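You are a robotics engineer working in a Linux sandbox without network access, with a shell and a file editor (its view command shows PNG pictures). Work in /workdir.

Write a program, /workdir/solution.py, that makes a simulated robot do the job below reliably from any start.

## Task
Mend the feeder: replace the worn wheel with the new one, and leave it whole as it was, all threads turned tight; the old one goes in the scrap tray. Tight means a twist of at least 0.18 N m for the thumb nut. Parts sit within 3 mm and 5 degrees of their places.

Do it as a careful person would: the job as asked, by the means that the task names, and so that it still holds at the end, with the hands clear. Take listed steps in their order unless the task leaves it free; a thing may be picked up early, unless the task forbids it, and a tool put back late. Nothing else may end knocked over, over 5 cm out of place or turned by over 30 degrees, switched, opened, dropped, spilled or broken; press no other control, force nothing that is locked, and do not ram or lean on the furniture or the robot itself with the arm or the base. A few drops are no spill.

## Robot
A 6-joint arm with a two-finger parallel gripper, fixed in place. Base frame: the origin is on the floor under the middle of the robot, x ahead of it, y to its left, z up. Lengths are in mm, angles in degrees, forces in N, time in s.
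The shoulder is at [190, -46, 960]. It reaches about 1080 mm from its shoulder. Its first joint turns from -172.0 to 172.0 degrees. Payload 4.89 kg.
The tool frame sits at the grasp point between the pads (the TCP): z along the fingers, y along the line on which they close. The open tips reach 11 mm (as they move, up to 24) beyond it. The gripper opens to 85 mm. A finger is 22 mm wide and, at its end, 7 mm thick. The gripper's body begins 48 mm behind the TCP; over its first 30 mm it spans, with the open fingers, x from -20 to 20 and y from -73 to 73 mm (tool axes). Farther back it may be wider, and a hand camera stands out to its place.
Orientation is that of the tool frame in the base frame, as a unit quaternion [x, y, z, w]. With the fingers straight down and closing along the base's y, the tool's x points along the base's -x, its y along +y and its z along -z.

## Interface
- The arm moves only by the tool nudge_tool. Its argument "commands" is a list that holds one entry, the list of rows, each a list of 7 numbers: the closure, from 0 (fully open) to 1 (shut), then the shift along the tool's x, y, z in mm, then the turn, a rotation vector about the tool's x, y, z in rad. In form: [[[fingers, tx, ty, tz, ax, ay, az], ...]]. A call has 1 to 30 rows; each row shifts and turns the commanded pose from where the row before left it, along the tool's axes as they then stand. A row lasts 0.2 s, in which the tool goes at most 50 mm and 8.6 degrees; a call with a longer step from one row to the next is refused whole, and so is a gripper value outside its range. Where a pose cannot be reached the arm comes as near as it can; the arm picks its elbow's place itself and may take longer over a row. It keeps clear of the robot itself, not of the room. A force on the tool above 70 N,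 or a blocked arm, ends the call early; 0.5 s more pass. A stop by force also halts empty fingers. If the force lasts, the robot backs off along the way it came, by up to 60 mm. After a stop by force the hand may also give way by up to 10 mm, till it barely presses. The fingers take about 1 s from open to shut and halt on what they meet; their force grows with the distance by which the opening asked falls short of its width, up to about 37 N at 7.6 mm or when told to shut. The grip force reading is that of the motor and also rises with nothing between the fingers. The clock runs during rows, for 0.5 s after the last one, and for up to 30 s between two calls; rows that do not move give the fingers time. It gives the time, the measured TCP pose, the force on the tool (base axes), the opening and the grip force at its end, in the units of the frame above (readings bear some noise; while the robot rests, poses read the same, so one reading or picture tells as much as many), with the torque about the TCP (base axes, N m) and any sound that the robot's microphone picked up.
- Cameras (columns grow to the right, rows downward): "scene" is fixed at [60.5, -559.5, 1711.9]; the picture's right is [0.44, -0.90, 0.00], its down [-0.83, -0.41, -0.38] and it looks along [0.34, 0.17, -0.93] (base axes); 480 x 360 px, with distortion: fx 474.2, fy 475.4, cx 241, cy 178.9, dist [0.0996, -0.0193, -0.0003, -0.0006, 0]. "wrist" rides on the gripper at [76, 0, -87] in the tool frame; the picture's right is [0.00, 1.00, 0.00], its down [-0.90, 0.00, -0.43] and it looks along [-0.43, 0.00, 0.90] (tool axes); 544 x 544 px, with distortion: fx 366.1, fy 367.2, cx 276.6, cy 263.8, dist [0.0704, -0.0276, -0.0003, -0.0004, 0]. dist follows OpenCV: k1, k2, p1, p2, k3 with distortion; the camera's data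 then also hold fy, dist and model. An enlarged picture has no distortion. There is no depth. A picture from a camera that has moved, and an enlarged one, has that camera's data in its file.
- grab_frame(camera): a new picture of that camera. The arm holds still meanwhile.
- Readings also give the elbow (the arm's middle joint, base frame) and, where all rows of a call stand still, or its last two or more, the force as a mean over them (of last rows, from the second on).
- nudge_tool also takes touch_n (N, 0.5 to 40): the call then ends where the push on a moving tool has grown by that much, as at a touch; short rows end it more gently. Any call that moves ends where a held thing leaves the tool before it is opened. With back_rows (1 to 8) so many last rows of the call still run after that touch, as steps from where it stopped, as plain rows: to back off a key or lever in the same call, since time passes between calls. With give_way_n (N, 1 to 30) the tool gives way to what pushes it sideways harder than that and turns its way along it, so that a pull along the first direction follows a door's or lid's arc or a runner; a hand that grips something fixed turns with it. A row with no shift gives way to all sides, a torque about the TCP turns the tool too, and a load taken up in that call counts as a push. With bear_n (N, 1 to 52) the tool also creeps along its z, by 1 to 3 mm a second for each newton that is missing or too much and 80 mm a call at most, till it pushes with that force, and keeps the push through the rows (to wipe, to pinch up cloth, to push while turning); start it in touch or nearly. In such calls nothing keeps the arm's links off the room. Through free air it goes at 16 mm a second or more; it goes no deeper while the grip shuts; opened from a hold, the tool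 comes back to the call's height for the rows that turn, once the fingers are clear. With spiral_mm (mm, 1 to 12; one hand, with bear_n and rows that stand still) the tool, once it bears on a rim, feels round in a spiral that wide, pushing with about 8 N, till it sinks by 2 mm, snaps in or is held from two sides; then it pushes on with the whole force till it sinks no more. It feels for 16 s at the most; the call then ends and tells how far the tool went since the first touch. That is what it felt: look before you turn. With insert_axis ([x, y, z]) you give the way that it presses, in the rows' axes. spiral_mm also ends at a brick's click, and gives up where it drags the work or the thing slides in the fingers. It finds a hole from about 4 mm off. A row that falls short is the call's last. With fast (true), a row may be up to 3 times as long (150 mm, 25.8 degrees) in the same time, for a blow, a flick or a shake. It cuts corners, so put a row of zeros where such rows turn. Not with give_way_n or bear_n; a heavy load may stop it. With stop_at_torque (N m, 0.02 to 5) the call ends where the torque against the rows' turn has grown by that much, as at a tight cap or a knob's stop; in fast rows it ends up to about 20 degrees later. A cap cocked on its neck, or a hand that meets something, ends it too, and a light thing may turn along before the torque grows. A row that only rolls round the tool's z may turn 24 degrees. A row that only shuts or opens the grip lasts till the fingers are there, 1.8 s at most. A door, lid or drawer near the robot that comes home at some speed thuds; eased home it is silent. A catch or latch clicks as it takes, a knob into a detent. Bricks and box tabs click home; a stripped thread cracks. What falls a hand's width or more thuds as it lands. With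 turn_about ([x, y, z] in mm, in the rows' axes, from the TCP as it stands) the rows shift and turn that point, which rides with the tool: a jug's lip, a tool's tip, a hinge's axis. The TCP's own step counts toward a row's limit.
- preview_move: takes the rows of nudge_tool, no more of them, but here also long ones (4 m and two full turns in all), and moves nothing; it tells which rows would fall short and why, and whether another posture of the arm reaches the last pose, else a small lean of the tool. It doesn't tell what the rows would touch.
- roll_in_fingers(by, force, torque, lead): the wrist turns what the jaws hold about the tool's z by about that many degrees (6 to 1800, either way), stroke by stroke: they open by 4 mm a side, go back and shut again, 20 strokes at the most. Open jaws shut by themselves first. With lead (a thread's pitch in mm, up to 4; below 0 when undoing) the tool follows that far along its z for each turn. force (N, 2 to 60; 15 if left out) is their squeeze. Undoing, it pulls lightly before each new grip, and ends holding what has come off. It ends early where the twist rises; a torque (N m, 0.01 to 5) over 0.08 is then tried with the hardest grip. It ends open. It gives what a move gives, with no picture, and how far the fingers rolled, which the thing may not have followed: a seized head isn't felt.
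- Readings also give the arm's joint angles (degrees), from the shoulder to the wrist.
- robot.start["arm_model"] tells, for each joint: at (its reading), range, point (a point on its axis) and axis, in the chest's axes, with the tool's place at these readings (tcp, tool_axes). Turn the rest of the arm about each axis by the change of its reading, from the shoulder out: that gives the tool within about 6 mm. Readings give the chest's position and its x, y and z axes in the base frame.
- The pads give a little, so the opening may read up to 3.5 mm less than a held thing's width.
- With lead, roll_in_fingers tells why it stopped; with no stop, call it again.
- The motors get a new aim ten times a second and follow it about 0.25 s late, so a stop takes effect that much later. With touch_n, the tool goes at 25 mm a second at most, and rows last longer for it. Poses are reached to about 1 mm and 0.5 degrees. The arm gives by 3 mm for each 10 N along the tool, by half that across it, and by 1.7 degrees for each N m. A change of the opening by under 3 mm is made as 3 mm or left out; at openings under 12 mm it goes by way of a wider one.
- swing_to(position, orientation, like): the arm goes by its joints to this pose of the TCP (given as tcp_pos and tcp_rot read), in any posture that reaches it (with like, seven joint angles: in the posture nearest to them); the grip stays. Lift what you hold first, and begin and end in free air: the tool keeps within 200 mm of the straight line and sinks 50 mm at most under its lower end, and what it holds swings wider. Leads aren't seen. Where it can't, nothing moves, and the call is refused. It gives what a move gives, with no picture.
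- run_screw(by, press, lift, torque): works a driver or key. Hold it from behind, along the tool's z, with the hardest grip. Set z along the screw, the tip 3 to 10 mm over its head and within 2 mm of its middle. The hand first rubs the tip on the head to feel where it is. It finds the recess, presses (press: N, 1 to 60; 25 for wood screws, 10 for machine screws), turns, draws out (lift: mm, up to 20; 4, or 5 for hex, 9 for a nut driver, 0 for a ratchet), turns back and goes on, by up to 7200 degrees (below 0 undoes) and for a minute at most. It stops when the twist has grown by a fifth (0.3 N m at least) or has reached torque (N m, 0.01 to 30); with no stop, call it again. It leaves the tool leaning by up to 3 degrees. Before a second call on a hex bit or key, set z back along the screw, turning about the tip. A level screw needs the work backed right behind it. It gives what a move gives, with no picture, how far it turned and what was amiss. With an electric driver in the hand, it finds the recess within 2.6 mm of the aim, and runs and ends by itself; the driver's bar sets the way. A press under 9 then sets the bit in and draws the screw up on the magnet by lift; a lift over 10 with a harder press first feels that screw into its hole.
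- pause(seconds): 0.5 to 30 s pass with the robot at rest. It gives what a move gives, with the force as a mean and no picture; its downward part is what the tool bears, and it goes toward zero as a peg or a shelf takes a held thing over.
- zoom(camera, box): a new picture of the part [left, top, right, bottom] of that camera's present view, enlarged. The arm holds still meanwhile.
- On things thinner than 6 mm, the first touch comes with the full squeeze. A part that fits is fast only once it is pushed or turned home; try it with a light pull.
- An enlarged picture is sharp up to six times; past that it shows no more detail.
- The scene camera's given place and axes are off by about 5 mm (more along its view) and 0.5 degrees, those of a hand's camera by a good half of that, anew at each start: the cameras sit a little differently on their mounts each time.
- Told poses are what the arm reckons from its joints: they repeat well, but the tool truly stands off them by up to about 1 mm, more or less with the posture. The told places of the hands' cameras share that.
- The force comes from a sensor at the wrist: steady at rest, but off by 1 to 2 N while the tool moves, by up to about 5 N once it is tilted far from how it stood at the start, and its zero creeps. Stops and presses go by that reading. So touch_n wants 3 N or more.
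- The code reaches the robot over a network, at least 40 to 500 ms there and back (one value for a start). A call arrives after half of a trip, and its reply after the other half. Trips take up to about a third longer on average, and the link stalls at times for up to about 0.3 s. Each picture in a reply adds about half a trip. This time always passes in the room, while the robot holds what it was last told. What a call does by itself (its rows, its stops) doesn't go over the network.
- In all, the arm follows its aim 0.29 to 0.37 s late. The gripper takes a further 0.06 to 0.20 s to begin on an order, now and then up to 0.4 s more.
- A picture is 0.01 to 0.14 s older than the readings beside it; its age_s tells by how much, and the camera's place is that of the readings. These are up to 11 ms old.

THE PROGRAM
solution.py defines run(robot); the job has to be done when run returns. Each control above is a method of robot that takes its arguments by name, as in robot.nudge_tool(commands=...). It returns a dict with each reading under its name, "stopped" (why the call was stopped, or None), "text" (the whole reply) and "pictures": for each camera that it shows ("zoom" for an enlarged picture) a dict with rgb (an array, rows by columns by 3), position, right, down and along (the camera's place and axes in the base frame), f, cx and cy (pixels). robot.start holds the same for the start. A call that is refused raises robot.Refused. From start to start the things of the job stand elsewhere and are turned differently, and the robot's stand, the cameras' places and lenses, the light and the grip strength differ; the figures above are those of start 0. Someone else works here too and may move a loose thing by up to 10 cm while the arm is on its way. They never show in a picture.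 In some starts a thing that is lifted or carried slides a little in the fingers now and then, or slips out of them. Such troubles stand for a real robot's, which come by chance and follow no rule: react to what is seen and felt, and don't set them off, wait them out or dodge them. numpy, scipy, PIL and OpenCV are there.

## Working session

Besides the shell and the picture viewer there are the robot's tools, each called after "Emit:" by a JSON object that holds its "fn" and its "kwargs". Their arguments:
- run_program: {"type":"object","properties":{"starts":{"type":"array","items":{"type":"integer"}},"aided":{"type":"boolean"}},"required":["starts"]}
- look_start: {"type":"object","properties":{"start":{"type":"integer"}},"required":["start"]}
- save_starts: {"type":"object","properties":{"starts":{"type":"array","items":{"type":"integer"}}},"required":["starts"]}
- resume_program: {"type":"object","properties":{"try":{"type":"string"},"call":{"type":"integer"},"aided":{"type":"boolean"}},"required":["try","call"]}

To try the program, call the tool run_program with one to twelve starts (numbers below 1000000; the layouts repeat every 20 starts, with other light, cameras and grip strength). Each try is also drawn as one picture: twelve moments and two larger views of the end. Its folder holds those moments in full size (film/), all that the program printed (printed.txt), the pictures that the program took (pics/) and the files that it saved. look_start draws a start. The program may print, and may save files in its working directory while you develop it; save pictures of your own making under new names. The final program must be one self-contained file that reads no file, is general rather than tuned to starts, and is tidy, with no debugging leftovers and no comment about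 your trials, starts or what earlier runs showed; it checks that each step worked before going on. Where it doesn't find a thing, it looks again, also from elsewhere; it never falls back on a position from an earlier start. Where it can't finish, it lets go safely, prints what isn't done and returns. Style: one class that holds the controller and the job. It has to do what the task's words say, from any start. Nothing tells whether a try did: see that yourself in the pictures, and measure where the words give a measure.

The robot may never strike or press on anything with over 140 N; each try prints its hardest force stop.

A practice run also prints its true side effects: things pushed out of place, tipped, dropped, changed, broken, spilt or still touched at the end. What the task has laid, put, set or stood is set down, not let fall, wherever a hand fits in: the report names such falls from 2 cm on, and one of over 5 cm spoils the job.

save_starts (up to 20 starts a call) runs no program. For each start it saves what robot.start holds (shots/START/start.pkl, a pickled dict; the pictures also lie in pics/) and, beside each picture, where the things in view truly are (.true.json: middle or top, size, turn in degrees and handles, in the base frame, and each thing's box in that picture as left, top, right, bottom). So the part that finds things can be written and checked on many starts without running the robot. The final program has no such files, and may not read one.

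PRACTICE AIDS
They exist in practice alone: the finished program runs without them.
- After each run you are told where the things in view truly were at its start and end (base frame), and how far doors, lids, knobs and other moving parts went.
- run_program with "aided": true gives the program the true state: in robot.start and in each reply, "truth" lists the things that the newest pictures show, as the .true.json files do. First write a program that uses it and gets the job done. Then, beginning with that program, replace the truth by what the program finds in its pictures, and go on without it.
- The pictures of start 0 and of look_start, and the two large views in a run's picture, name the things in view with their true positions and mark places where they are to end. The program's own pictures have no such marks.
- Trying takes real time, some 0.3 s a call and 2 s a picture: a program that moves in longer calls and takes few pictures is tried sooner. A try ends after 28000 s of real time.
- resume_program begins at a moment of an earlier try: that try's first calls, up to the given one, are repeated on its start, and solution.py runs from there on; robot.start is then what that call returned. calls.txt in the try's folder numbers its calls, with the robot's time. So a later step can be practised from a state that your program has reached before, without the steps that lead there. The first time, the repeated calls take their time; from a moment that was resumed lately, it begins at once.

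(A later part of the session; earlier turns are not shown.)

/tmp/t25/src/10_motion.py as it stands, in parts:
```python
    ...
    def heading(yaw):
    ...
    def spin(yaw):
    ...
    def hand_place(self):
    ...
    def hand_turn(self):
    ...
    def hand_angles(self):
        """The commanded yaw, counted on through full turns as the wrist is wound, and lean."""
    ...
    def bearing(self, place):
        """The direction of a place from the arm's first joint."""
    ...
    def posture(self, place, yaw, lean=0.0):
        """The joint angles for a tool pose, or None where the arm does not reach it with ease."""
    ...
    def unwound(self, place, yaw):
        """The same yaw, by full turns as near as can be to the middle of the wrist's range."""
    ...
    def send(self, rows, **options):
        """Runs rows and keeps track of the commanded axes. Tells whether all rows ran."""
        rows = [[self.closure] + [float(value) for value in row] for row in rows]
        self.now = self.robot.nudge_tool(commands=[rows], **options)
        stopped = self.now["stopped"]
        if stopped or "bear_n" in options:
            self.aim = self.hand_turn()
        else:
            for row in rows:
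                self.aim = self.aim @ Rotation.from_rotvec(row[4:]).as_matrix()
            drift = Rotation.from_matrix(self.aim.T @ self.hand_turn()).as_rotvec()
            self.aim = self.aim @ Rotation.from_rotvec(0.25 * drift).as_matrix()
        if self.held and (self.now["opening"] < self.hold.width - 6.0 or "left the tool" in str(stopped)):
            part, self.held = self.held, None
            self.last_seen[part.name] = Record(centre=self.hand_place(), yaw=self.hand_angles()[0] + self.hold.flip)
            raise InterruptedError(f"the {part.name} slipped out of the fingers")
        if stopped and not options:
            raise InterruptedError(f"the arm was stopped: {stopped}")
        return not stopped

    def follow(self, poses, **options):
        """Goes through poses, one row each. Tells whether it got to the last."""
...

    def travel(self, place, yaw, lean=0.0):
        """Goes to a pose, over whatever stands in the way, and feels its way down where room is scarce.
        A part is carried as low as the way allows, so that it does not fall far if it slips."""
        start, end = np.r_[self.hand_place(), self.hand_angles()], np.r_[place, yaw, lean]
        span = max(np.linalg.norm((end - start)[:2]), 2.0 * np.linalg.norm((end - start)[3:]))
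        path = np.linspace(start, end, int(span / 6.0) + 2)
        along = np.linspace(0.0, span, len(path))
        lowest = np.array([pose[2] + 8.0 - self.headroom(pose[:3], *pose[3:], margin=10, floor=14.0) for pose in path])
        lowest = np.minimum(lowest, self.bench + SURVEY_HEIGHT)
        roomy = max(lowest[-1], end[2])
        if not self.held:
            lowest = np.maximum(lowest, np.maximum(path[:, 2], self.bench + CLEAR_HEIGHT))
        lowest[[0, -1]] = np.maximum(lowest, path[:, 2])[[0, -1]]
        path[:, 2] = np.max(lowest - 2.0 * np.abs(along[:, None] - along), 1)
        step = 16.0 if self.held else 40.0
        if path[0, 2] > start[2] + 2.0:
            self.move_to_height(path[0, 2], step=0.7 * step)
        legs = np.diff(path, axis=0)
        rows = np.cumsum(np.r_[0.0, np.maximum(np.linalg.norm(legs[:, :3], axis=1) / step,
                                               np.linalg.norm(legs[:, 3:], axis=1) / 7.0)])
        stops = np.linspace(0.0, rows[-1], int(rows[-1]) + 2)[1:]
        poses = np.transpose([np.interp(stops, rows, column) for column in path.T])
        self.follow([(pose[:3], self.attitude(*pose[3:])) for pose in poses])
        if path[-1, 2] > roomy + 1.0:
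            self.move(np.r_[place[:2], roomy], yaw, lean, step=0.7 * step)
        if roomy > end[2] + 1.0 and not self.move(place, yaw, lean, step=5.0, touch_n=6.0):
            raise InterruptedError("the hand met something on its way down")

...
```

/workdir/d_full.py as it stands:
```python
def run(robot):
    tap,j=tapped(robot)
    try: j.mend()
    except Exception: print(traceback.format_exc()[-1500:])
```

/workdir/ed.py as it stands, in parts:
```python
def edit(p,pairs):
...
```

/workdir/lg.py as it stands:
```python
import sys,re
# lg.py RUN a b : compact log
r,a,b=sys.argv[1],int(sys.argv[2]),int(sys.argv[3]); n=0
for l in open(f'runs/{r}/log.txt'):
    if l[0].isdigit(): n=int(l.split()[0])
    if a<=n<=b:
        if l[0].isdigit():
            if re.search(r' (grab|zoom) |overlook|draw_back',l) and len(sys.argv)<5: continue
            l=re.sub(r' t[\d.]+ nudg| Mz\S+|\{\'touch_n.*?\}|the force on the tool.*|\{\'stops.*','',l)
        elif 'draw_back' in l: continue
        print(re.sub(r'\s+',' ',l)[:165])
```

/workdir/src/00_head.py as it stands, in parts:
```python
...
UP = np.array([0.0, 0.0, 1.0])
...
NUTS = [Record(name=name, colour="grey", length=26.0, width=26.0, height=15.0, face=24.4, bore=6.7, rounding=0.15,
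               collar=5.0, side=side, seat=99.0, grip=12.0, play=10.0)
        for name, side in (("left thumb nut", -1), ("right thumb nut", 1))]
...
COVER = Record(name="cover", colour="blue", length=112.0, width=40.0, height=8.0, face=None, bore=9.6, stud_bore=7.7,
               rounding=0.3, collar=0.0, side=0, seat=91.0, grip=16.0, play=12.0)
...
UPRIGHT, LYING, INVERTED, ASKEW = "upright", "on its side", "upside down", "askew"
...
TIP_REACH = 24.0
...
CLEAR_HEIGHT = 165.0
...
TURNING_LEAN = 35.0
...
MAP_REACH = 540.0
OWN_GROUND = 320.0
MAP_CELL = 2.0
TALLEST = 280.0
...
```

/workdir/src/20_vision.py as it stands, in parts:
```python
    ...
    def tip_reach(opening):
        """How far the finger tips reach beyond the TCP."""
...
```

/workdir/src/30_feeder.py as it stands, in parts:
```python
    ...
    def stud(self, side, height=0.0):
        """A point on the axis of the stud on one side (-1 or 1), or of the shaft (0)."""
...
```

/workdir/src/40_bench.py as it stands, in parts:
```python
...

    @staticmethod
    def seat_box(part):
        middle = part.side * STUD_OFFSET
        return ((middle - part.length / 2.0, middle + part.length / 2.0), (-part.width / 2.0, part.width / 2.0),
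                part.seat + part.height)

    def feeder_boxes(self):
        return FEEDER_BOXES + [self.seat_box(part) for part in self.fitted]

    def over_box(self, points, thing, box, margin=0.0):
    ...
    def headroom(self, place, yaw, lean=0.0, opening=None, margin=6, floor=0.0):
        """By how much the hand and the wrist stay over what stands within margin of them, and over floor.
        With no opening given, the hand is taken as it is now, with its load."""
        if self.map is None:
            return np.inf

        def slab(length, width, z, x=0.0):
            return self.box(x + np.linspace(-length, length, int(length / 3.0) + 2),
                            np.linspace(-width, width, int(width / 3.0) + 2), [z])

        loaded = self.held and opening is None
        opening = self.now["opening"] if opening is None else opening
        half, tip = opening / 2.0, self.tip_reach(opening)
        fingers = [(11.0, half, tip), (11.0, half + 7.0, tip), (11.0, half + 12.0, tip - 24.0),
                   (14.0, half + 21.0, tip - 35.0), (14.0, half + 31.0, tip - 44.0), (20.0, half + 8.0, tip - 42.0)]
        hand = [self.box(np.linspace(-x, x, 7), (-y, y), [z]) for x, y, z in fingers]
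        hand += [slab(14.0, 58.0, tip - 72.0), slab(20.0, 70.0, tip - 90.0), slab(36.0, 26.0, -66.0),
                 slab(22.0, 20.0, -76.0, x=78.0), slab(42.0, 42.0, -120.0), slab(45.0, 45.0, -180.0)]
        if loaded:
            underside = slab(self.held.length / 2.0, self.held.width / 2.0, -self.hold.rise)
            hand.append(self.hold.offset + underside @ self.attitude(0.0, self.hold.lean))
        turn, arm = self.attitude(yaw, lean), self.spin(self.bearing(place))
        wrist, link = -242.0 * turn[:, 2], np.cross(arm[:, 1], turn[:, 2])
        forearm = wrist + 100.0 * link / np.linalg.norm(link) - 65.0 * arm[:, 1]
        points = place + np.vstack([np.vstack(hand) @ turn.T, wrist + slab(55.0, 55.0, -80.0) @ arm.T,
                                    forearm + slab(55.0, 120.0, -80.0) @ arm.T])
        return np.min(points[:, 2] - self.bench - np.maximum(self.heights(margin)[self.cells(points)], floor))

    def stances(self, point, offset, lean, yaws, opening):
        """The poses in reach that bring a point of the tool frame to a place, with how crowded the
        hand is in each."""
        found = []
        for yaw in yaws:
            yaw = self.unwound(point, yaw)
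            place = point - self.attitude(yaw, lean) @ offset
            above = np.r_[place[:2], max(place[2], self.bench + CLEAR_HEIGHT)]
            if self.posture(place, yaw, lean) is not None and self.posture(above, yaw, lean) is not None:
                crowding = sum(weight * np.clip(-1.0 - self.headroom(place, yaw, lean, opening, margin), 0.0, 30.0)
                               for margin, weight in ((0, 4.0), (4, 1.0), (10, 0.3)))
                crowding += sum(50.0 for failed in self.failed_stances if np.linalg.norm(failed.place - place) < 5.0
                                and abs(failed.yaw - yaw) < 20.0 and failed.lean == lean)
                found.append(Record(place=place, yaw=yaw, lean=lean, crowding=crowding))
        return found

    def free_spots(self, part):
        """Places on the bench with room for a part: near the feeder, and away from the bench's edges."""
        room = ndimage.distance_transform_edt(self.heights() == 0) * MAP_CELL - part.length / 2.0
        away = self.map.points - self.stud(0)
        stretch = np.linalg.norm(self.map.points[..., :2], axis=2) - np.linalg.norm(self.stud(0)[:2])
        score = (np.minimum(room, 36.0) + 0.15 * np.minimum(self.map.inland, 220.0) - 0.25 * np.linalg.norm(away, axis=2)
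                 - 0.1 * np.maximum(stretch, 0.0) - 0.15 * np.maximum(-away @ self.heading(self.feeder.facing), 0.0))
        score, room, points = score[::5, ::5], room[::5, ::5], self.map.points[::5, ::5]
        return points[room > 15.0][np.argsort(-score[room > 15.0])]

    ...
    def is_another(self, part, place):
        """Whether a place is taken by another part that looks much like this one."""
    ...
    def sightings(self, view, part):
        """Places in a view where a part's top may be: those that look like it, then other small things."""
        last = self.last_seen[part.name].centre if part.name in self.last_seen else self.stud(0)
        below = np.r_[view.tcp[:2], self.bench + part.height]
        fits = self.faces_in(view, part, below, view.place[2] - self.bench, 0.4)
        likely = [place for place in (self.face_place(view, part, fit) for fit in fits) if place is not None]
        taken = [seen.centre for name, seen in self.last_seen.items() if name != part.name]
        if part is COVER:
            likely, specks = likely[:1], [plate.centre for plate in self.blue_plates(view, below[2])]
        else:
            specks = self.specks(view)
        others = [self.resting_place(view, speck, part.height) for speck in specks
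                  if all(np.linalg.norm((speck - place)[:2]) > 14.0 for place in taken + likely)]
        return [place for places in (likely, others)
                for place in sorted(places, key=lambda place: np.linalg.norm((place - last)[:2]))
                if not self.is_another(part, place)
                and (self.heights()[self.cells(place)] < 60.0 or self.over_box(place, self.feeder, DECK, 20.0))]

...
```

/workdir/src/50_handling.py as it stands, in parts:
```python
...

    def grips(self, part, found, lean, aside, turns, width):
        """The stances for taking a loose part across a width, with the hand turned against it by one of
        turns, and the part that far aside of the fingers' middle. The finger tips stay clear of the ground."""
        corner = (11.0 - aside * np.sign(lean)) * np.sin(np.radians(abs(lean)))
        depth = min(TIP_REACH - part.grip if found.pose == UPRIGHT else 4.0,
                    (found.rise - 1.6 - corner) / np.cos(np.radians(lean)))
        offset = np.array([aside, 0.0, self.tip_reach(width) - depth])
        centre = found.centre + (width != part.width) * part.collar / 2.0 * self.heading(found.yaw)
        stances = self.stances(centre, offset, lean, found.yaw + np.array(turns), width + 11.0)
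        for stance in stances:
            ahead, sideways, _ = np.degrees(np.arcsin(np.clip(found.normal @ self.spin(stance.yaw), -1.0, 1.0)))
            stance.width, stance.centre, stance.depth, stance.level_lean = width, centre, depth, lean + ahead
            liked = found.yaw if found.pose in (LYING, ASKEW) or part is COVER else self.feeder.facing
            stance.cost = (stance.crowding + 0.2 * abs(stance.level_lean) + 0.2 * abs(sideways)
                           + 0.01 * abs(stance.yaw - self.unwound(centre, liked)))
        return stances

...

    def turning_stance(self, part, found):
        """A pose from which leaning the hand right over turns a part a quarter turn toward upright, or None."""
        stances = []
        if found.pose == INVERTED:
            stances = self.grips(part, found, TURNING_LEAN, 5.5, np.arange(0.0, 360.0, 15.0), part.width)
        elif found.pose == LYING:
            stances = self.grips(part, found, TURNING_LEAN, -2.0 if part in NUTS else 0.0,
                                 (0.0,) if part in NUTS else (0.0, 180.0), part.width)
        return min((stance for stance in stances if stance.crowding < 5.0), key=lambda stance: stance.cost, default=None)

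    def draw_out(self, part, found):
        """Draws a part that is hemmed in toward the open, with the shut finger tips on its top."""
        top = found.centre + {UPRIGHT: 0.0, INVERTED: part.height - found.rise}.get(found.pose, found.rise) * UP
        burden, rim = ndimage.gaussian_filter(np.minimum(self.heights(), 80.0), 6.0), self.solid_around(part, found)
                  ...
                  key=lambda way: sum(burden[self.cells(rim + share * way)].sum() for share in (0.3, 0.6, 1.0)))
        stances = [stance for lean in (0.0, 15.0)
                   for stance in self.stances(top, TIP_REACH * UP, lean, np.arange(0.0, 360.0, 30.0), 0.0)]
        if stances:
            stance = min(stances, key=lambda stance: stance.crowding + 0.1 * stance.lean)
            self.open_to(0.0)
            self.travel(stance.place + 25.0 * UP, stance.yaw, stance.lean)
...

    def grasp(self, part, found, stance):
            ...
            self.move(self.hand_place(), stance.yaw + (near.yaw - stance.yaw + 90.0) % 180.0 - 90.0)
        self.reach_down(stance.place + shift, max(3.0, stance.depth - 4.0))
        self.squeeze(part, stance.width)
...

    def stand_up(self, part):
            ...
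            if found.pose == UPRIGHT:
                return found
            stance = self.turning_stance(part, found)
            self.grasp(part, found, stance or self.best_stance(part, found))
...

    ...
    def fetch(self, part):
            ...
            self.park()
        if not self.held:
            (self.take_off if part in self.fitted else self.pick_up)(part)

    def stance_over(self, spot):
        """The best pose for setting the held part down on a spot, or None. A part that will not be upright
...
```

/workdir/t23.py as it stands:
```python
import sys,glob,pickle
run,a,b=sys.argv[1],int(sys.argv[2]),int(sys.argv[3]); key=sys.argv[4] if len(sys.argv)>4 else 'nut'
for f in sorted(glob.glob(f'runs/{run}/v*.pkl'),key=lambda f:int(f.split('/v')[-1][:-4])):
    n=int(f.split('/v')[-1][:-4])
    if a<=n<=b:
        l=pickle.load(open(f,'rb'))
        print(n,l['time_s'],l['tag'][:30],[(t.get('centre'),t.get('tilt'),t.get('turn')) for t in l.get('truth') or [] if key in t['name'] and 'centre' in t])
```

```bash
cd /workdir; cp -r src src_021; cat > e1.py <<'EOF'
from ed import edit
edit('10_motion.py',[
(('        stopped = self.now["stopped"]\n','        if self.held and (self.now["opening"]'),
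'''        stopped = self.now["stopped"]
        for row in rows:
            self.aim = self.aim @ Rotation.from_rotvec(row[4:]).as_matrix()
        drift = Rotation.from_matrix(self.aim.T @ self.hand_turn())
        fell_short = "out of reach" in self.now["text"]
        if stopped or fell_short or "bear_n" in options:
            self.aim = self.hand_turn()
        else:
            self.aim = self.aim @ Rotation.from_rotvec(0.25 * drift.as_rotvec()).as_matrix()
'''),
('''            raise InterruptedError(f"the arm was stopped: {stopped}")
''','''            raise InterruptedError(f"the arm was stopped: {stopped}")
        if fell_short and not stopped and drift.magnitude() > np.radians(3.0):
            raise InterruptedError("the arm fell short of its aim")
'''),
(('    def travel(self','        span = max('),
'''    def travel(self, place, yaw, lean=0.0):
        """Goes to a pose. Where the direct way leads out of reach, the hand turns upright and nearer to the robot."""
        start, end = np.r_[self.hand_place(), self.hand_angles()], np.r_[place, yaw, lean]
        if self.map and any(self.posture(pose[:3], *pose[3:]) is None for pose in np.linspace(start, end, 7)[1:-1]):
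            nearer = (start[:3] + place) / 2.0 - 70.0 * self.heading(self.bearing(start[:3] + place))
            for turn in (start[3], yaw):
                nearer[2] += max(0.0, 20.0 - self.headroom(nearer, turn, margin=10, floor=14.0))
                self.cross_to(nearer, turn, 0.0)
        self.cross_to(place, yaw, lean)

    def cross_to(self, place, yaw, lean):
        """Goes to a pose, over whatever stands in the way, and feels its way down where room is scarce.
        A part is carried as low as the way allows, so that it does not fall far if it slips."""
        start, end = np.r_[self.hand_place(), self.hand_angles()], np.r_[place, yaw, lean]
'''),
('''        if not self.held:
            lowest = np.maximum(lowest, np.maximum(path[:, 2], self.bench + CLEAR_HEIGHT))
''','''        if not self.held:
            lowest = np.maximum(lowest, np.maximum(path[:, 2], self.bench + CLEAR_HEIGHT))
            roomy = max(roomy, self.bench + CLEAR_HEIGHT)
'''),
('''            raise InterruptedError("the hand met something on its way down")''','''            raise InterruptedError("the hand met something on its way down")'''),
])
edit('40_bench.py',[
('''        fingers = [(11.0, half, tip), (11.0, half + 7.0, tip), (11.0, half + 12.0, tip - 24.0),
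                   (14.0, half + 21.0, tip - 35.0), (14.0, half + 31.0, tip - 44.0), (20.0, half + 8.0, tip - 42.0)]
''','''        fingers = [(11.0, half + beyond, tip) for beyond in (-4.0, 0.0, 3.5, 7.0)]
        fingers += [(11.0, half + 12.0, tip - 24.0), (14.0, half + 21.0, tip - 35.0), (14.0, half + 31.0, tip - 44.0),
                    (20.0, half + 8.0, tip - 42.0)]
'''),
(('                crowding += sum(50.0 for failed','        return found\n'),
'''                stance = Record(point=point, place=place, yaw=yaw, lean=lean, crowding=crowding)
                stance.crowding += sum(self.likeness(stance, failed) for failed in self.failed_stances)
                found.append(stance)
'''),
('''    def free_spots(self''','''    @staticmethod
    def likeness(stance, other):
        """How much a stance that has failed speaks against another."""
        turned = abs(stance.yaw - other.yaw)
        if np.linalg.norm(stance.point - other.point) > 5.0 or 20.0 < turned % 180.0 < 160.0:
            return 0.0
        return 50.0 if turned < 20.0 and np.linalg.norm(stance.place - other.place) < 3.0 else 12.0

    def free_spots(self'''),
('''                if not self.is_another(part, place)
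                and (''','''                if not self.is_another(part, place) and np.linalg.norm(place - self.stud(0)) < SEARCH_REACH
                and ('''),
])
edit('00_head.py',[('OWN_GROUND = 320.0\n','SEARCH_REACH = 440.0\nOWN_GROUND = 320.0\n')])
edit('50_handling.py',[
(('    def grips(self','    def turning_stance'),
'''    def grips(self, part, found, turns, width, lean, aside, along=0.0):
        """The stances for taking a loose part across a width, with the hand turned against it by one of turns.
        The fingers take it so far along its length from its middle, and that far aside of their own middle.
        Their tips stay clear of the ground; spare tells how far short they may stop and still hold the part."""
        corner = (11.0 - aside * np.sign(lean)) * np.sin(np.radians(abs(lean)))
        depth = min(TIP_REACH - part.grip if found.pose == UPRIGHT else 4.0,
                    (found.rise - 1.6 - corner) / np.cos(np.radians(lean)))
        is_rolling = found.pose in (LYING, ASKEW) and width == part.width
        spare = depth + (0.2 * found.rise if is_rolling else found.rise * (found.pose != UPRIGHT) - 4.0)
        offset, axis = np.array([aside, 0.0, self.tip_reach(width) - depth]), self.heading(found.yaw)
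        centre = found.centre + (width != part.width) * part.collar / 2.0 * axis
        point = centre + along * (axis - axis @ found.normal / found.normal[2] * UP)
        stances = self.stances(point, offset, lean, found.yaw + np.array(turns), width + 11.0)
        for stance in stances:
            ahead, sideways, _ = np.degrees(np.arcsin(np.clip(found.normal @ self.spin(stance.yaw), -1.0, 1.0)))
            stance.width, stance.centre, stance.spare, stance.level_lean = width, centre, spare, lean + ahead
            liked = found.yaw if found.pose in (LYING, ASKEW) or part is COVER else self.feeder.facing
            stance.cost = (stance.crowding + 0.2 * abs(stance.level_lean) + 0.2 * abs(sideways)
                           + 0.01 * abs(stance.yaw - self.unwound(centre, liked))
                           + 6.0 * bool(lean or aside or along) + 0.1 * abs(aside + along))
        return stances

    def best_stance(self, part, found):
        """The pose from which to take a loose part: upright and at its middle, where reach and room allow."""
        is_round = found.pose in (UPRIGHT, INVERTED) and part is not COVER
        ways = [(np.arange(0.0, 360.0, 15.0) if is_round else (0.0, 180.0), part.width)]
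        ways += [((90.0, 270.0), part.height)] * (found.pose == LYING)
        poses = [(lean, aside) for aside in (0.0, -6.0, 6.0) for lean in (0.0, 10.0, 18.0, 26.0, -15.0)]
        poses += [(0.0, 0.0, along) for along in (-20.0, 20.0, -36.0, 36.0, -48.0, 48.0) if part is COVER]
        choices = []
        for pose in poses:
            choices += [stance for way in ways for stance in self.grips(part, found, *way, *pose)]
            if any(stance.cost < 6.0 for stance in choices):
                break
        if not choices:
            raise RuntimeError(f"the {part.name} is out of reach")
        return min(choices, key=lambda stance: stance.cost)

'''),
('''self.grips(part, found, TURNING_LEAN, 5.5, np.arange(0.0, 360.0, 15.0), part.width)''','''self.grips(part, found, np.arange(0.0, 360.0, 15.0), part.width, TURNING_LEAN, 5.5)'''),
('''            stances = self.grips(part, found, TURNING_LEAN, -2.0 if part in NUTS else 0.0,
                                 (0.0,) if part in NUTS else (0.0, 180.0), part.width)
''','''            turns, aside = ((0.0,), -2.0) if part in NUTS else ((0.0, 180.0), 0.0)
            stances = self.grips(part, found, turns, part.width, TURNING_LEAN, aside)
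'''),
('''        stances = [stance for lean in (0.0, 15.0)
                   for stance in self.stances(top, TIP_REACH * UP, lean, np.arange(0.0, 360.0, 30.0), 0.0)]
        if stances:
            stance = min(stances, key=lambda stance: stance.crowding + 0.1 * stance.lean)
''','''        stances = [stance for lean, aside in ((0.0, 0.0), (0.0, -8.0), (15.0, -8.0))
                   for stance in self.stances(top, [aside, 0.0, TIP_REACH], lean, np.arange(0.0, 360.0, 30.0), 0.0)]
        if stances:
            stance = min(stances, key=lambda stance: stance.crowding + 0.1 * stance.lean)
            self.failed_stances.append(stance)
'''),
('max(3.0, stance.depth - 4.0)','max(3.0, stance.spare)'),
])
EOF
python3 e1.py; grep -n "product" src/*.py | head; cat t30.py; grep -n "travel(" src/*.py | cut -c1-140
```

```text
src/00_head.py:6:from itertools import chain, product
from off import *
P={p.name:p for p in (*S.NUTS,S.COVER,S.BUSH,S.WORN_WHEEL,S.NEW_WHEEL)}
ims=[]
for r,n,z,name in (('019_start3',693,693,'cover'),('019_start5',352,354,'left thumb nut'),('019_start18',811,813,'cover')):
    r='runs/'+r; j=job(r); v=view(j,f'{r}/v{n:03d}.pkl'); part=P[name]; j.chart(v)
    print('tray',j.tray.centre,round(j.tray.yaw),[(t.get('top'),t.get('yaw')) for t in v.truth if 'tray' in t['name'] and 'top' in t])
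    s=j.sightings(v,part); print(name,s)
    zz=view(j,f'{r}/v{z:03d}.pkl',False); j.look_closely=lambda *a: zz
    f=j.inspect(part,s[0],18.); print(f)
    if not f: continue
    j.chart(v,[j.solid_around(part,f)]); st=j.best_stance(part,f); print(st, j.turning_stance(part,f))
    j.aim=j.attitude(st.yaw,st.lean); j.now['tcp_pos']=st.place; j.now['tcp_rot']=S.Rotation.from_matrix(j.aim).as_quat(); j.now['opening']=part.width
    j.note_hold(part,st.centre,lean=st.level_lean,pose=S.LYING if f.pose==S.ASKEW else f.pose,rise=f.rise,settled=False)
    print(' normal after levelling',j.attitude(st.yaw,st.level_lean)@j.aim.T@f.normal, j.parking_spot())
    j.held=None; log=[]
    j.open_to=lambda w:None; j.travel=lambda *a:log.append(a); j.move=lambda *a,**k:log.append((a[0]-j.hand_place(),k)); j.draw_out(part,f); print(log)
    h=j.heights(); c=j.cells(f.centre); im=cv2.applyColorMap(np.clip(h*3+40*(h>0),0,255).astype(np.uint8),cv2.COLORMAP_JET); im[h==0]=90
    cv2.circle(im,(int(c[1]),int(c[0])),2,(255,255,255),-1); ims.append(cv2.resize(im[c[0]-70:c[0]+70,c[1]-70:c[1]+70][::-1],(420,420),interpolation=0))
cv2.imwrite('m.png',np.hstack(ims))
src/10_motion.py:122:    def travel(self, place, yaw, lean=0.0):
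src/30_feeder.py:47:                self.travel(place, yaw, lean)
src/30_feeder.py:115:                self.travel(place, yaw)
src/30_feeder.py:122:        self.travel(self.stud(1.0, NUT.seat + NUT.height + TIP_REACH + 16.0), self.feeder.facing)
src/40_bench.py:367:            self.travel(np.r_[top[:2], max(top[2] + 70.0, self.bench + CLEAR_HEIGHT)], self.feeder.facing + turn)
src/50_handling.py:111:            self.travel(stance.place + 25.0 * UP, stance.yaw, stance.lean)
src/50_handling.py:126:        self.travel(stance.place + 30.0 * UP, stance.yaw, stance.lean)
src/50_handling.py:182:            self.travel(top + (part.grip + 32.0) * UP, self.yaw_at_seat(part))
src/50_handling.py:247:            self.travel(stance.place + 24.0 * UP, stance.yaw, stance.lean)
src/50_handling.py:302:            self.travel(place + 20.0 * UP, self.hand_angles()[0])
src/60_job.py:65:            self.travel(stance.place + 32.0 * UP, stance.yaw, stance.lean)
```

```bash
cd /workdir; sed -i 's/from itertools import chain, product/from itertools import chain/' src/00_head.py; timeout 500 python3 t30.py 2>&1 | cut -c1-260 | tail -20; ./build.sh d_full.py && echo built
```

```text
tray [452.38 323.85 765.3 ] 100 [([444.0, 324.0, 744.0], -80.0)]
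cover [array([500.43, 350.76, 771.55])]
namespace(pose='upright', centre=array([500.44, 350.77, 771.5 ]), rise=8.0, yaw=np.float64(9.806434713400805), normal=array([0.31, 0.06, 0.95]))
namespace(point=array([500.44, 350.77, 771.5 ]), place=array([500.44, 350.77, 787.4 ]), yaw=np.float64(9.80643471340079), lean=0.0, crowding=np.float64(0.0), width=40.0, centre=array([500.44, 350.77, 771.5 ]), spare=np.float64(2.4000000000000004), level_lean=n
 normal after levelling [-0.  0.  1.] (array([779.49, 435.49, 740.3 ]), namespace(point=array([779.49, 435.49, 748.3 ]), place=array([774.47, 435.51, 763.39]), yaw=np.float64(-0.1361662070802936), lean=np.float64(18.404446796359718), crowding=np.float64(0.0)))
[(array([500.44, 350.77, 820.5 ]), np.float64(0.0), 0.0), (array([0. , 0. , 4.1]), {'step': 3.0, 'touch_n': 3.0}), (array([-11.52,  31.99,   0.  ]), {'step': 1.5, 'bear_n': 4.0}), (array([ 0.,  0., 15.]), {'step': 5.0})]
tray [ 487.73 -479.83  764.4 ] 33 [([488.0, -479.0, 744.0], 33.0)]
left thumb nut [array([ 455.16, -554.95,  754.4 ]), array([ 477.96, -531.64,  758.4 ])]
None
tray [343.23 307.06 765.1 ] 152 []
cover [array([529.26, 435.78, 748.15])]
namespace(pose='upright', centre=array([529.23, 436.01, 748.52]), rise=8.0, yaw=np.float64(163.98343153526724), normal=array([-0., -0.,  1.]))
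namespace(point=array([529.23, 436.01, 748.52]), place=array([514.16, 440.34, 766.99]), yaw=np.float64(-16.016568464732757), lean=26.0, crowding=np.float64(94.9893429185541), width=40.0, centre=array([529.23, 436.01, 748.52]), spare=np.float64(-5.1708015865784
 normal after levelling [-0. -0.  1.] (array([379.74, 475.39, 740.1 ]), namespace(point=array([379.74, 475.39, 748.1 ]), place=array([371.87, 461.83, 766.57]), yaw=np.float64(59.88399977393732), lean=np.float64(25.999819666901892), crowding=np.float64(0.0)))
[(array([529.23, 436.01, 797.52]), np.float64(60.0), 0.0), (array([15.07, -4.33,  1.53]), {'step': 3.0, 'touch_n': 3.0}), (array([-27.5 ,  19.99,   0.  ]), {'step': 1.5, 'bear_n': 4.0}), (array([ 0.,  0., 15.]), {'step': 5.0})]
built
```

Emit:
{"fn": "run_program", "kwargs": {"starts": [100,101,102,103,104,105,106,107,108,109], "aided": true}}

```text
start 100: the program ran to its end; ended at 887 s after 511 calls; force stops 0; side effects: none; picture: runs/022_start100/film.png
truly, at the start (base frame, mm): new wheel middle [349.0, -444.0, 748.0], turned -169.0 degrees; spacer bush middle [455.0, -530.0, 824.0], turned -90.0 degrees; feeder cover middle [455.0, -530.0, 835.0], turned -90.0 degrees; thumb nut middle [455.0, -488.0, 846.0], turned -90.0 degrees; thumb nut middle [455.0, -572.0, 846.0], turned -90.0 degrees; worn wheel middle [455.0, -530.0, 809.0], turned -90.0 degrees; scrap tray top [431.0, -285.0, 744.0], turned -124.0 degrees; scrap tray middle [431.0, -285.0, 752.0], turned -124.0 degrees
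truly, at the end (base frame, mm): new wheel middle [455.0, -530.0, 809.0], turned -174.0 degrees; spacer bush middle [455.0, -530.0, 824.0], turned -71.0 degrees; feeder cover middle [455.0, -530.0, 835.0], turned -90.0 degrees; thumb nut middle [455.0, -488.0, 846.0], turned -160.0 degrees; thumb nut middle [455.0, -572.0, 846.0], turned -87.0 degrees; worn wheel middle [430.0, -285.0, 752.0], turned -97.0 degrees; feeder leaflet middle [641.0, -425.0, 873.0], turned -93.0 degrees; scrap tray middle [431.0, -285.0, 752.0], turned -124.0 degrees
The left thumb nut is drawn up with 0.31 N m.
The right thumb nut is drawn up with 0.30 N m.
The feeder is mended.

start 101: the program ran to its end; ended at 1022 s after 551 calls; force stops 0; side effects: none; picture: runs/022_start101/film.png
truly, at the start (base frame, mm): new wheel middle [633.0, 299.0, 748.0], turned -77.0 degrees; feeder cover middle [580.0, 355.0, 835.0], turned 0.0 degrees; thumb nut middle [538.0, 355.0, 846.0], turned 0.0 degrees; thumb nut middle [622.0, 355.0, 846.0], turned 0.0 degrees; worn wheel middle [580.0, 355.0, 809.0], turned 0.0 degrees; scrap tray top [498.0, 220.0, 744.0], turned -11.0 degrees; scrap tray middle [498.0, 220.0, 752.0], turned -11.0 degrees
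truly, at the end (base frame, mm): new wheel middle [580.0, 355.0, 809.0], turned -70.0 degrees; feeder cover middle [580.0, 355.0, 835.0], turned 0.0 degrees; thumb nut middle [538.0, 355.0, 846.0], turned -13.0 degrees; thumb nut middle [622.0, 355.0, 846.0], turned -59.0 degrees; worn wheel middle [497.0, 221.0, 752.0], turned 12.0 degrees; scrap tray top [498.0, 220.0, 744.0], turned -11.0 degrees; scrap tray middle [498.0, 220.0, 752.0], turned -11.0 degrees; feeder leaflet middle [501.0, 656.0, 873.0], turned -10.0 degrees
Trying again: the new wheel needed a better grip.
The left thumb nut is drawn up with 0.29 N m.
The right thumb nut is drawn up with 0.27 N m.
The feeder is mended.

start 102: the program ran to its end; ended at 1012 s after 611 calls; force stops 0; side effects: none; picture: runs/022_start102/film.png
truly, at the start (base frame, mm): new wheel middle [529.0, -624.0, 748.0], turned 140.0 degrees; spacer bush middle [405.0, -580.0, 824.0], turned -90.0 degrees; feeder cover middle [405.0, -580.0, 835.0], turned -90.0 degrees; thumb nut middle [405.0, -538.0, 846.0], turned -90.0 degrees; thumb nut middle [405.0, -622.0, 846.0], turned -90.0 degrees; worn wheel middle [405.0, -580.0, 809.0], turned -90.0 degrees; scrap tray top [407.0, -372.0, 744.0], turned -120.0 degrees
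truly, at the end (base frame, mm): new wheel middle [405.0, -580.0, 809.0], turned 144.0 degrees; feeder cover middle [406.0, -580.0, 835.0], turned -90.0 degrees; thumb nut middle [405.0, -538.0, 846.0], turned 74.0 degrees; thumb nut middle [405.0, -622.0, 846.0], turned -18.0 degrees; worn wheel middle [406.0, -371.0, 752.0], turned -107.0 degrees; scrap tray top [407.0, -372.0, 744.0], turned -120.0 degrees; scrap tray middle [407.0, -372.0, 752.0], turned -120.0 degrees; feeder leaflet middle [669.0, -499.0, 873.0], turned -88.0 degrees
   [heard] thud 153 262.5 cross_to<travel<park<put_aside
Trying again: the right thumb nut slipped out of the fingers.
Trying again: the right thumb nut had to be drawn into the open.
Trying again: the right thumb nut slipped out of the fingers.
The left thumb nut is drawn up with 0.33 N m.
The right thumb nut is drawn up with 0.27 N m.
The feeder is mended.

start 103: the program ran to its end; ended at 1004 s after 558 calls; force stops 0; side effects: none; picture: runs/022_start103/film.png
truly, at the start (base frame, mm): new wheel middle [796.0, 322.0, 748.0], turned -155.0 degrees; feeder cover middle [630.0, 355.0, 835.0], turned 0.0 degrees; thumb nut middle [588.0, 355.0, 846.0], turned 0.0 degrees; thumb nut middle [672.0, 355.0, 846.0], turned 0.0 degrees; scrap tray top [454.0, 322.0, 744.0], turned -80.0 degrees
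truly, at the end (base frame, mm): feeder cover middle [630.0, 355.0, 835.0], turned 0.0 degrees; thumb nut middle [588.0, 355.0, 846.0], turned 117.0 degrees; thumb nut middle [672.0, 355.0, 846.0], turned -139.0 degrees; worn wheel middle [454.0, 322.0, 752.0], turned -20.0 degrees; scrap tray top [454.0, 322.0, 744.0], turned -80.0 degrees; scrap tray middle [454.0, 322.0, 752.0], turned -80.0 degrees; feeder leaflet middle [653.0, 668.0, 873.0], turned 13.0 degrees
The left thumb nut is drawn up with 0.27 N m.
Trying again: the fingers did not close on the right thumb nut.
The right thumb nut is drawn up with 0.26 N m.
The feeder is mended.

start 104: the program ran to its end; ended at 895 s after 526 calls; force stops 0; side effects: none; picture: runs/022_start104/film.png
truly, at the start (base frame, mm): new wheel middle [594.0, 436.0, 748.0], turned -38.0 degrees; feeder cover middle [630.0, 355.0, 835.0], turned 0.0 degrees; thumb nut middle [588.0, 355.0, 846.0], turned 0.0 degrees; thumb nut middle [672.0, 355.0, 846.0], turned 0.0 degrees; worn wheel middle [630.0, 355.0, 809.0], turned 0.0 degrees; scrap tray top [460.0, 310.0, 744.0], turned 134.0 degrees; scrap tray middle [460.0, 310.0, 752.0], turned 134.0 degrees
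truly, at the end (base frame, mm): feeder cover middle [630.0, 355.0, 835.0], turned 0.0 degrees; thumb nut middle [588.0, 355.0, 846.0], turned 170.0 degrees; thumb nut middle [672.0, 355.0, 846.0], turned 78.0 degrees; worn wheel middle [460.0, 309.0, 752.0], turned -22.0 degrees; scrap tray top [460.0, 310.0, 744.0], turned 134.0 degrees; scrap tray middle [460.0, 310.0, 752.0], turned 134.0 degrees; feeder leaflet middle [665.0, 641.0, 873.0], turned 18.0 degrees
The left thumb nut is drawn up with 0.36 N m.
The right thumb nut is drawn up with 0.30 N m.
The feeder is mended.

start 105: the program ran to its end; ended at 1089 s after 551 calls; force stops 0; side effects: none; picture: runs/022_start105/film.png
truly, at the start (base frame, mm): new wheel middle [427.0, -743.0, 748.0], turned -112.0 degrees; feeder cover middle [455.0, -630.0, 835.0], turned -90.0 degrees; thumb nut middle [455.0, -588.0, 846.0], turned -90.0 degrees; thumb nut middle [455.0, -672.0, 846.0], turned -90.0 degrees; worn wheel middle [455.0, -630.0, 809.0], turned -90.0 degrees; scrap tray top [485.0, -473.0, 744.0], turned 33.0 degrees
truly, at the end (base frame, mm): new wheel middle [455.0, -629.0, 809.0], turned -143.0 degrees; feeder cover middle [455.0, -629.0, 835.0], turned -90.0 degrees; thumb nut middle [455.0, -588.0, 846.0], turned -80.0 degrees; thumb nut middle [455.0, -672.0, 846.0], turned 22.0 degrees; worn wheel middle [485.0, -473.0, 752.0], turned -108.0 degrees; scrap tray top [485.0, -473.0, 744.0], turned 33.0 degrees; scrap tray middle [485.0, -473.0, 752.0], turned 33.0 degrees; feeder leaflet middle [715.0, -554.0, 873.0], turned -92.0 degrees
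Trying again: the fingers did not close on the left thumb nut.
The left thumb nut is drawn up with 0.30 N m.
The right thumb nut is drawn up with 0.28 N m.
The feeder is mended.

start 106: the program ran to its end; ended at 1127 s after 521 calls; force stops 0; side effects: none; picture: runs/022_start106/film.png
truly, at the start (base frame, mm): new wheel middle [567.0, 270.0, 748.0], turned -124.0 degrees; feeder cover middle [630.0, 355.0, 835.0], turned 0.0 degrees; thumb nut middle [588.0, 355.0, 846.0], turned 0.0 degrees; thumb nut middle [672.0, 355.0, 846.0], turned 0.0 degrees; scrap tray top [391.0, 399.0, 744.0], turned 13.0 degrees; blue plug middle [105.0, 295.0, 746.0], turned -90.0 degrees; yellow plug middle [173.0, 233.0, 747.0], turned -90.0 degrees; wiring chart middle [-100.0, 684.0, 873.0], turned 0.0 degrees
truly, at the end (base frame, mm): feeder cover middle [630.0, 355.0, 835.0], turned 0.0 degrees; thumb nut middle [588.0, 355.0, 846.0], turned -178.0 degrees; thumb nut middle [672.0, 355.0, 846.0], turned -86.0 degrees; worn wheel middle [392.0, 398.0, 752.0], turned -9.0 degrees; scrap tray middle [392.0, 399.0, 752.0], turned 13.0 degrees; feeder leaflet middle [671.0, 658.0, 873.0], turned 14.0 degrees
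The left thumb nut is drawn up with 0.27 N m.
The right thumb nut is drawn up with 0.35 N m.
The feeder is mended.

start 107: the program ran to its end; ended at 1009 s after 621 calls; force stops 0; side effects: none; picture: runs/022_start107/film.png
truly, at the start (base frame, mm): new wheel middle [542.0, -765.0, 748.0], turned -54.0 degrees; feeder cover middle [455.0, -730.0, 835.0], turned -90.0 degrees; thumb nut middle [455.0, -688.0, 846.0], turned -90.0 degrees; thumb nut middle [455.0, -772.0, 846.0], turned -90.0 degrees; scrap tray top [412.0, -539.0, 744.0], turned -108.0 degrees; yellow plug middle [333.0, -273.0, 747.0], turned 180.0 degrees; blue plug middle [395.0, -205.0, 746.0], turned 180.0 degrees; scrap tray middle [412.0, -539.0, 752.0], turned -108.0 degrees
truly, at the end (base frame, mm): feeder cover middle [455.0, -730.0, 835.0], turned -90.0 degrees; thumb nut middle [455.0, -688.0, 846.0], turned -150.0 degrees; thumb nut middle [455.0, -772.0, 846.0], turned 177.0 degrees; worn wheel middle [412.0, -539.0, 752.0], turned -72.0 degrees; scrap tray middle [412.0, -539.0, 752.0], turned -108.0 degrees; feeder leaflet middle [744.0, -776.0, 873.0], turned -79.0 degrees
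Trying again: the new wheel needed a better grip.
The left thumb nut is drawn up with 0.33 N m.
Trying again: the right thumb nut needed a better grip.
The right thumb nut is drawn up with 0.30 N m.
The feeder is mended.

start 108: the program ran to its end; ended at 492 s after 271 calls; force stops 0; side effects: none; picture: runs/022_start108/film.png
truly, at the start (base frame, mm): new wheel middle [504.0, -861.0, 748.0], turned 145.0 degrees; spacer bush middle [405.0, -680.0, 824.0], turned -90.0 degrees; feeder cover middle [405.0, -680.0, 835.0], turned -90.0 degrees; thumb nut middle [405.0, -638.0, 846.0], turned -90.0 degrees; thumb nut middle [405.0, -722.0, 846.0], turned -90.0 degrees; worn wheel middle [405.0, -680.0, 809.0], turned -90.0 degrees; scrap tray top [484.0, -584.0, 744.0], turned 104.0 degrees
truly, at the end (base frame, mm): new wheel middle [490.0, -940.0, 748.0], turned 152.0 degrees; spacer bush middle [314.0, -690.0, 747.0], turned -84.0 degrees; feeder cover middle [416.0, -450.0, 744.0], turned -90.0 degrees; thumb nut middle [495.0, -700.0, 747.0], turned 41.0 degrees; thumb nut middle [365.0, -550.0, 747.0], turned -88.0 degrees; worn wheel middle [483.0, -584.0, 752.0], turned -69.0 degrees; scrap tray top [484.0, -584.0, 744.0], turned 104.0 degrees; scrap tray middle [484.0, -584.0, 752.0], turned 104.0 degrees
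Trying again: the fingers did not close on the new wheel.
Giving up: the new wheel is out of reach. Not done: fit the new wheel; fit the spacer bush; fit the cover; fit the left thumb nut; fit the right thumb nut.

start 109: the program ran to its end; ended at 1084 s after 640 calls; force stops 0; side effects: none; picture: runs/022_start109/film.png
truly, at the start (base frame, mm): new wheel middle [366.0, -525.0, 748.0], turned -84.0 degrees; feeder cover middle [405.0, -680.0, 835.0], turned -90.0 degrees; thumb nut middle [405.0, -638.0, 846.0], turned -90.0 degrees; thumb nut middle [405.0, -722.0, 846.0], turned -90.0 degrees; worn wheel middle [405.0, -680.0, 809.0], turned -90.0 degrees; scrap tray top [459.0, -459.0, 744.0], turned -68.0 degrees; yellow plug middle [283.0, -223.0, 747.0], turned 180.0 degrees; scrap tray middle [459.0, -459.0, 752.0], turned -68.0 degrees; blue plug middle [345.0, -155.0, 746.0], turned 180.0 degrees
truly, at the end (base frame, mm): new wheel middle [405.0, -680.0, 809.0], turned -88.0 degrees; feeder cover middle [405.0, -679.0, 835.0], turned -90.0 degrees; thumb nut middle [405.0, -638.0, 846.0], turned -87.0 degrees; thumb nut middle [405.0, -722.0, 846.0], turned 176.0 degrees; worn wheel middle [459.0, -458.0, 752.0], turned -109.0 degrees; scrap tray top [459.0, -459.0, 744.0], turned -68.0 degrees; scrap tray middle [459.0, -459.0, 752.0], turned -68.0 degrees
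Trying again: the cover did not come to stand where it should.
Trying again: the cover did not come to stand where it should.
Trying again: the cover did not come to stand where it should.
Trying again: the cover did not come to stand where it should.
Trying again: the cover did not come to stand where it should.
Trying again: the cover did not come to stand where it should.
Trying again: the cover did not come to stand where it should.
Trying again: the new wheel slipped out of the fingers.
Trying again: the new wheel did not go on.
The left thumb nut is drawn up with 0.27 N m.
The right thumb nut is drawn up with 0.29 N m.
The feeder is mended.
```

```bash
cd /workdir; python3 lg.py 022_start108 232 271 all| cut -c1-170 | tail -42; python3 t23.py 022_start108 0 271 new | cut -c1-110 | awk '{k=$4 $5 $6; if(k!=p && $4!="[]") print; if($4!="[]") p=k}'
```

```text
233 t427.9 zoom look_closely<inspect<find<scrap p[483.4, -583.4, 929.9] j7=-10.5 F[-0.2, 0.5, 0.4] o34.8/0 
 # inspect 'worn wheel', [ 483.69, -583.85, 759.8 ], [ 0.08, -0.09, 0. ], 'upright', 3, 0 
234 cross_to<travel<overlook<all_sightings p[470.4, -793.4, 928.7] j7=-9.0 F[-1.1, 1.2, 0.9] o34.8/0 
236 t432.0 grab look<overlook<all_sightings<find p[470.2, -793.3, 928.4] j7=-9.0 F[-1.2, 1.4, 0.3] o34.8/0 
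 # sightings 'new wheel', [[ 503.46, -860.59, 755.8 ]] 
237 cross_to<travel<overlook<find p[469.1, -795.0, 929.6] j7=-9.1 F[-0.5, 1.3, 0.6] o34.8/0 
239 t436.2 grab look<overlook<find<stand_up p[469.2, -794.9, 929.6] j7=-9.1 F[-0.5, 1.3, 0.4] o34.8/0 
241 t437.6 zoom look_closely<inspect<find<stand_up p[469.2, -795.0, 929.6] j7=-9.1 F[-0.4, 1.4, 0.5] o34.8/0 
 # inspect 'new wheel', [ 503.46, -860.59, 755.8 ], [0.9, 0. , 0. ], 'upright', -4, 0 
 # best_stance 'new wheel', [ 501.5 , -857.34, 769.11], -49, 18.0, 0.0 
242 open_to<grasp<pick_up<refit p[469.2, -795.0, 929.6] j7=-9.1 F[-0.3, 1.4, 0.7] o34.8/0 
243 cross_to<travel<grasp<pick_up p[501.3, -856.9, 904.7] j7=-23.0 F[-0.6, 1.2, 0.6] o34.8/0 
244 cross_to<travel<grasp<pick_up p[501.4, -857.5, 799.8] j7=-23.0 F[-0.5, 1.3, 0.3] o34.8/0 
246 t450.9 zoom look_closely<grasp<pick_up<refit p[501.4, -857.5, 799.7] j7=-23.0 F[-0.7, 1.1, 0.4] o34.8/0 
247 reach_down<grasp<pick_up<refit p[501.1, -857.4, 769.0] j7=-23.0 F[-0.4, 0.8, 0.5] o34.8/0 
248 open_to<squeeze<grasp<pick_up p[501.1, -857.4, 769.1] j7=-23.0 F[-0.4, 0.9, 0.8] o0.0/27 
249 open_to<draw_back p[501.1, -857.4, 769.1] j7=-23.0 F[-0.6, 1.0, 0.4] o27.9/0 
250 move_to_height<draw_back p[501.6, -857.5, 904.5] j7=-23.0 F[-0.2, 1.3, 0.5] o27.9/0 
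251 cross_to<travel<overlook<all_sightings p[469.9, -793.6, 930.0] j7=-8.5 F[-0.4, 0.5, 0.3] o27.9/0 
253 t462.2 grab look<overlook<all_sightings<find p[470.0, -794.1, 930.1] j7=-8.6 F[-0.1, 0.6, 0.1] o27.9/0 
 # sightings 'new wheel', [[ 639.04, -874.39, 755.8 ]] 
254 cross_to<travel<overlook<find p[571.0, -770.5, 929.9] j7=-8.5 F[-0.4, 1.0, 0.1] o27.9/0 
256 t466.8 grab look<overlook<find<stand_up p[570.6, -769.6, 929.6] j7=-8.5 F[-0.8, 0.6, 0.3] o27.9/0 
258 t468.2 zoom look_closely<inspect<find<stand_up p[570.6, -769.6, 929.7] j7=-8.5 F[-0.5, 0.3, 0.4] o27.9/0 
 # inspect 'new wheel', [ 639.04, -874.39, 755.8 ], None 
259 cross_to<travel<overlook<all_sightings p[448.3, -750.1, 1079.4] j7=-9.6 F[-0.3, 1.2, 0.5] o27.9/0 
261 t475.0 grab look<overlook<all_sightings<find p[446.8, -750.0, 1079.8] j7=-9.7 F[-0.7, 1.1, 0.3] o27.9/0 
 # sightings 'new wheel', [[ 488.94, -939.4 , 755.8 ], [ 481.33, -647.08, 755.8 ], [ 203.98, -796.29, 755.8 ]] 
262 cross_to<travel<overlook<find p[447.9, -848.9, 930.6] j7=-8.6 F[-0.5, 1.4, 0.7] o27.9/0 
264 t481.7 grab look<overlook<find<stand_up p[448.0, -848.8, 929.7] j7=-8.6 F[-1.2, 1.2, 0.3] o27.9/0 
266 t483.2 zoom look_closely<inspect<find<stand_up p[448.0, -848.8, 929.6] j7=-8.6 F[-0.8, 1.2, 0.4] o27.9/0 
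 # inspect 'new wheel', [ 488.94, -939.4 , 755.8 ], [ 1.54, -0.3 , 0. ], 'upright', 3, 0 
267 open_to<draw_back<leave p[448.0, -848.8, 929.6] j7=-8.6 F[-0.7, 1.3, 0.6] o32.8/0 
268 move_to_height<draw_back<leave p[448.0, -848.8, 929.6] j7=-8.6 F[-0.7, 1.0, 0.4] o32.8/0 
269 cross_to<travel<overlook<leave p[345.0, -678.3, 1079.7] j7=-10.5 F[-0.2, 0.3, 0.2] o32.8/0 
271 t491.8 grab look<overlook<leave p[344.9, -678.5, 1079.6] j7=-10.5 F[-0.1, 0.2, 0.5] o32.8/0 
4 3.2 look<locate_feeder<survey [([504.0, -861.0, 748.0], 0, None)]
246 450.9 look_closely<grasp<pick_up<ref [([490.0, -940.0, 748.0], 0, None)]
```

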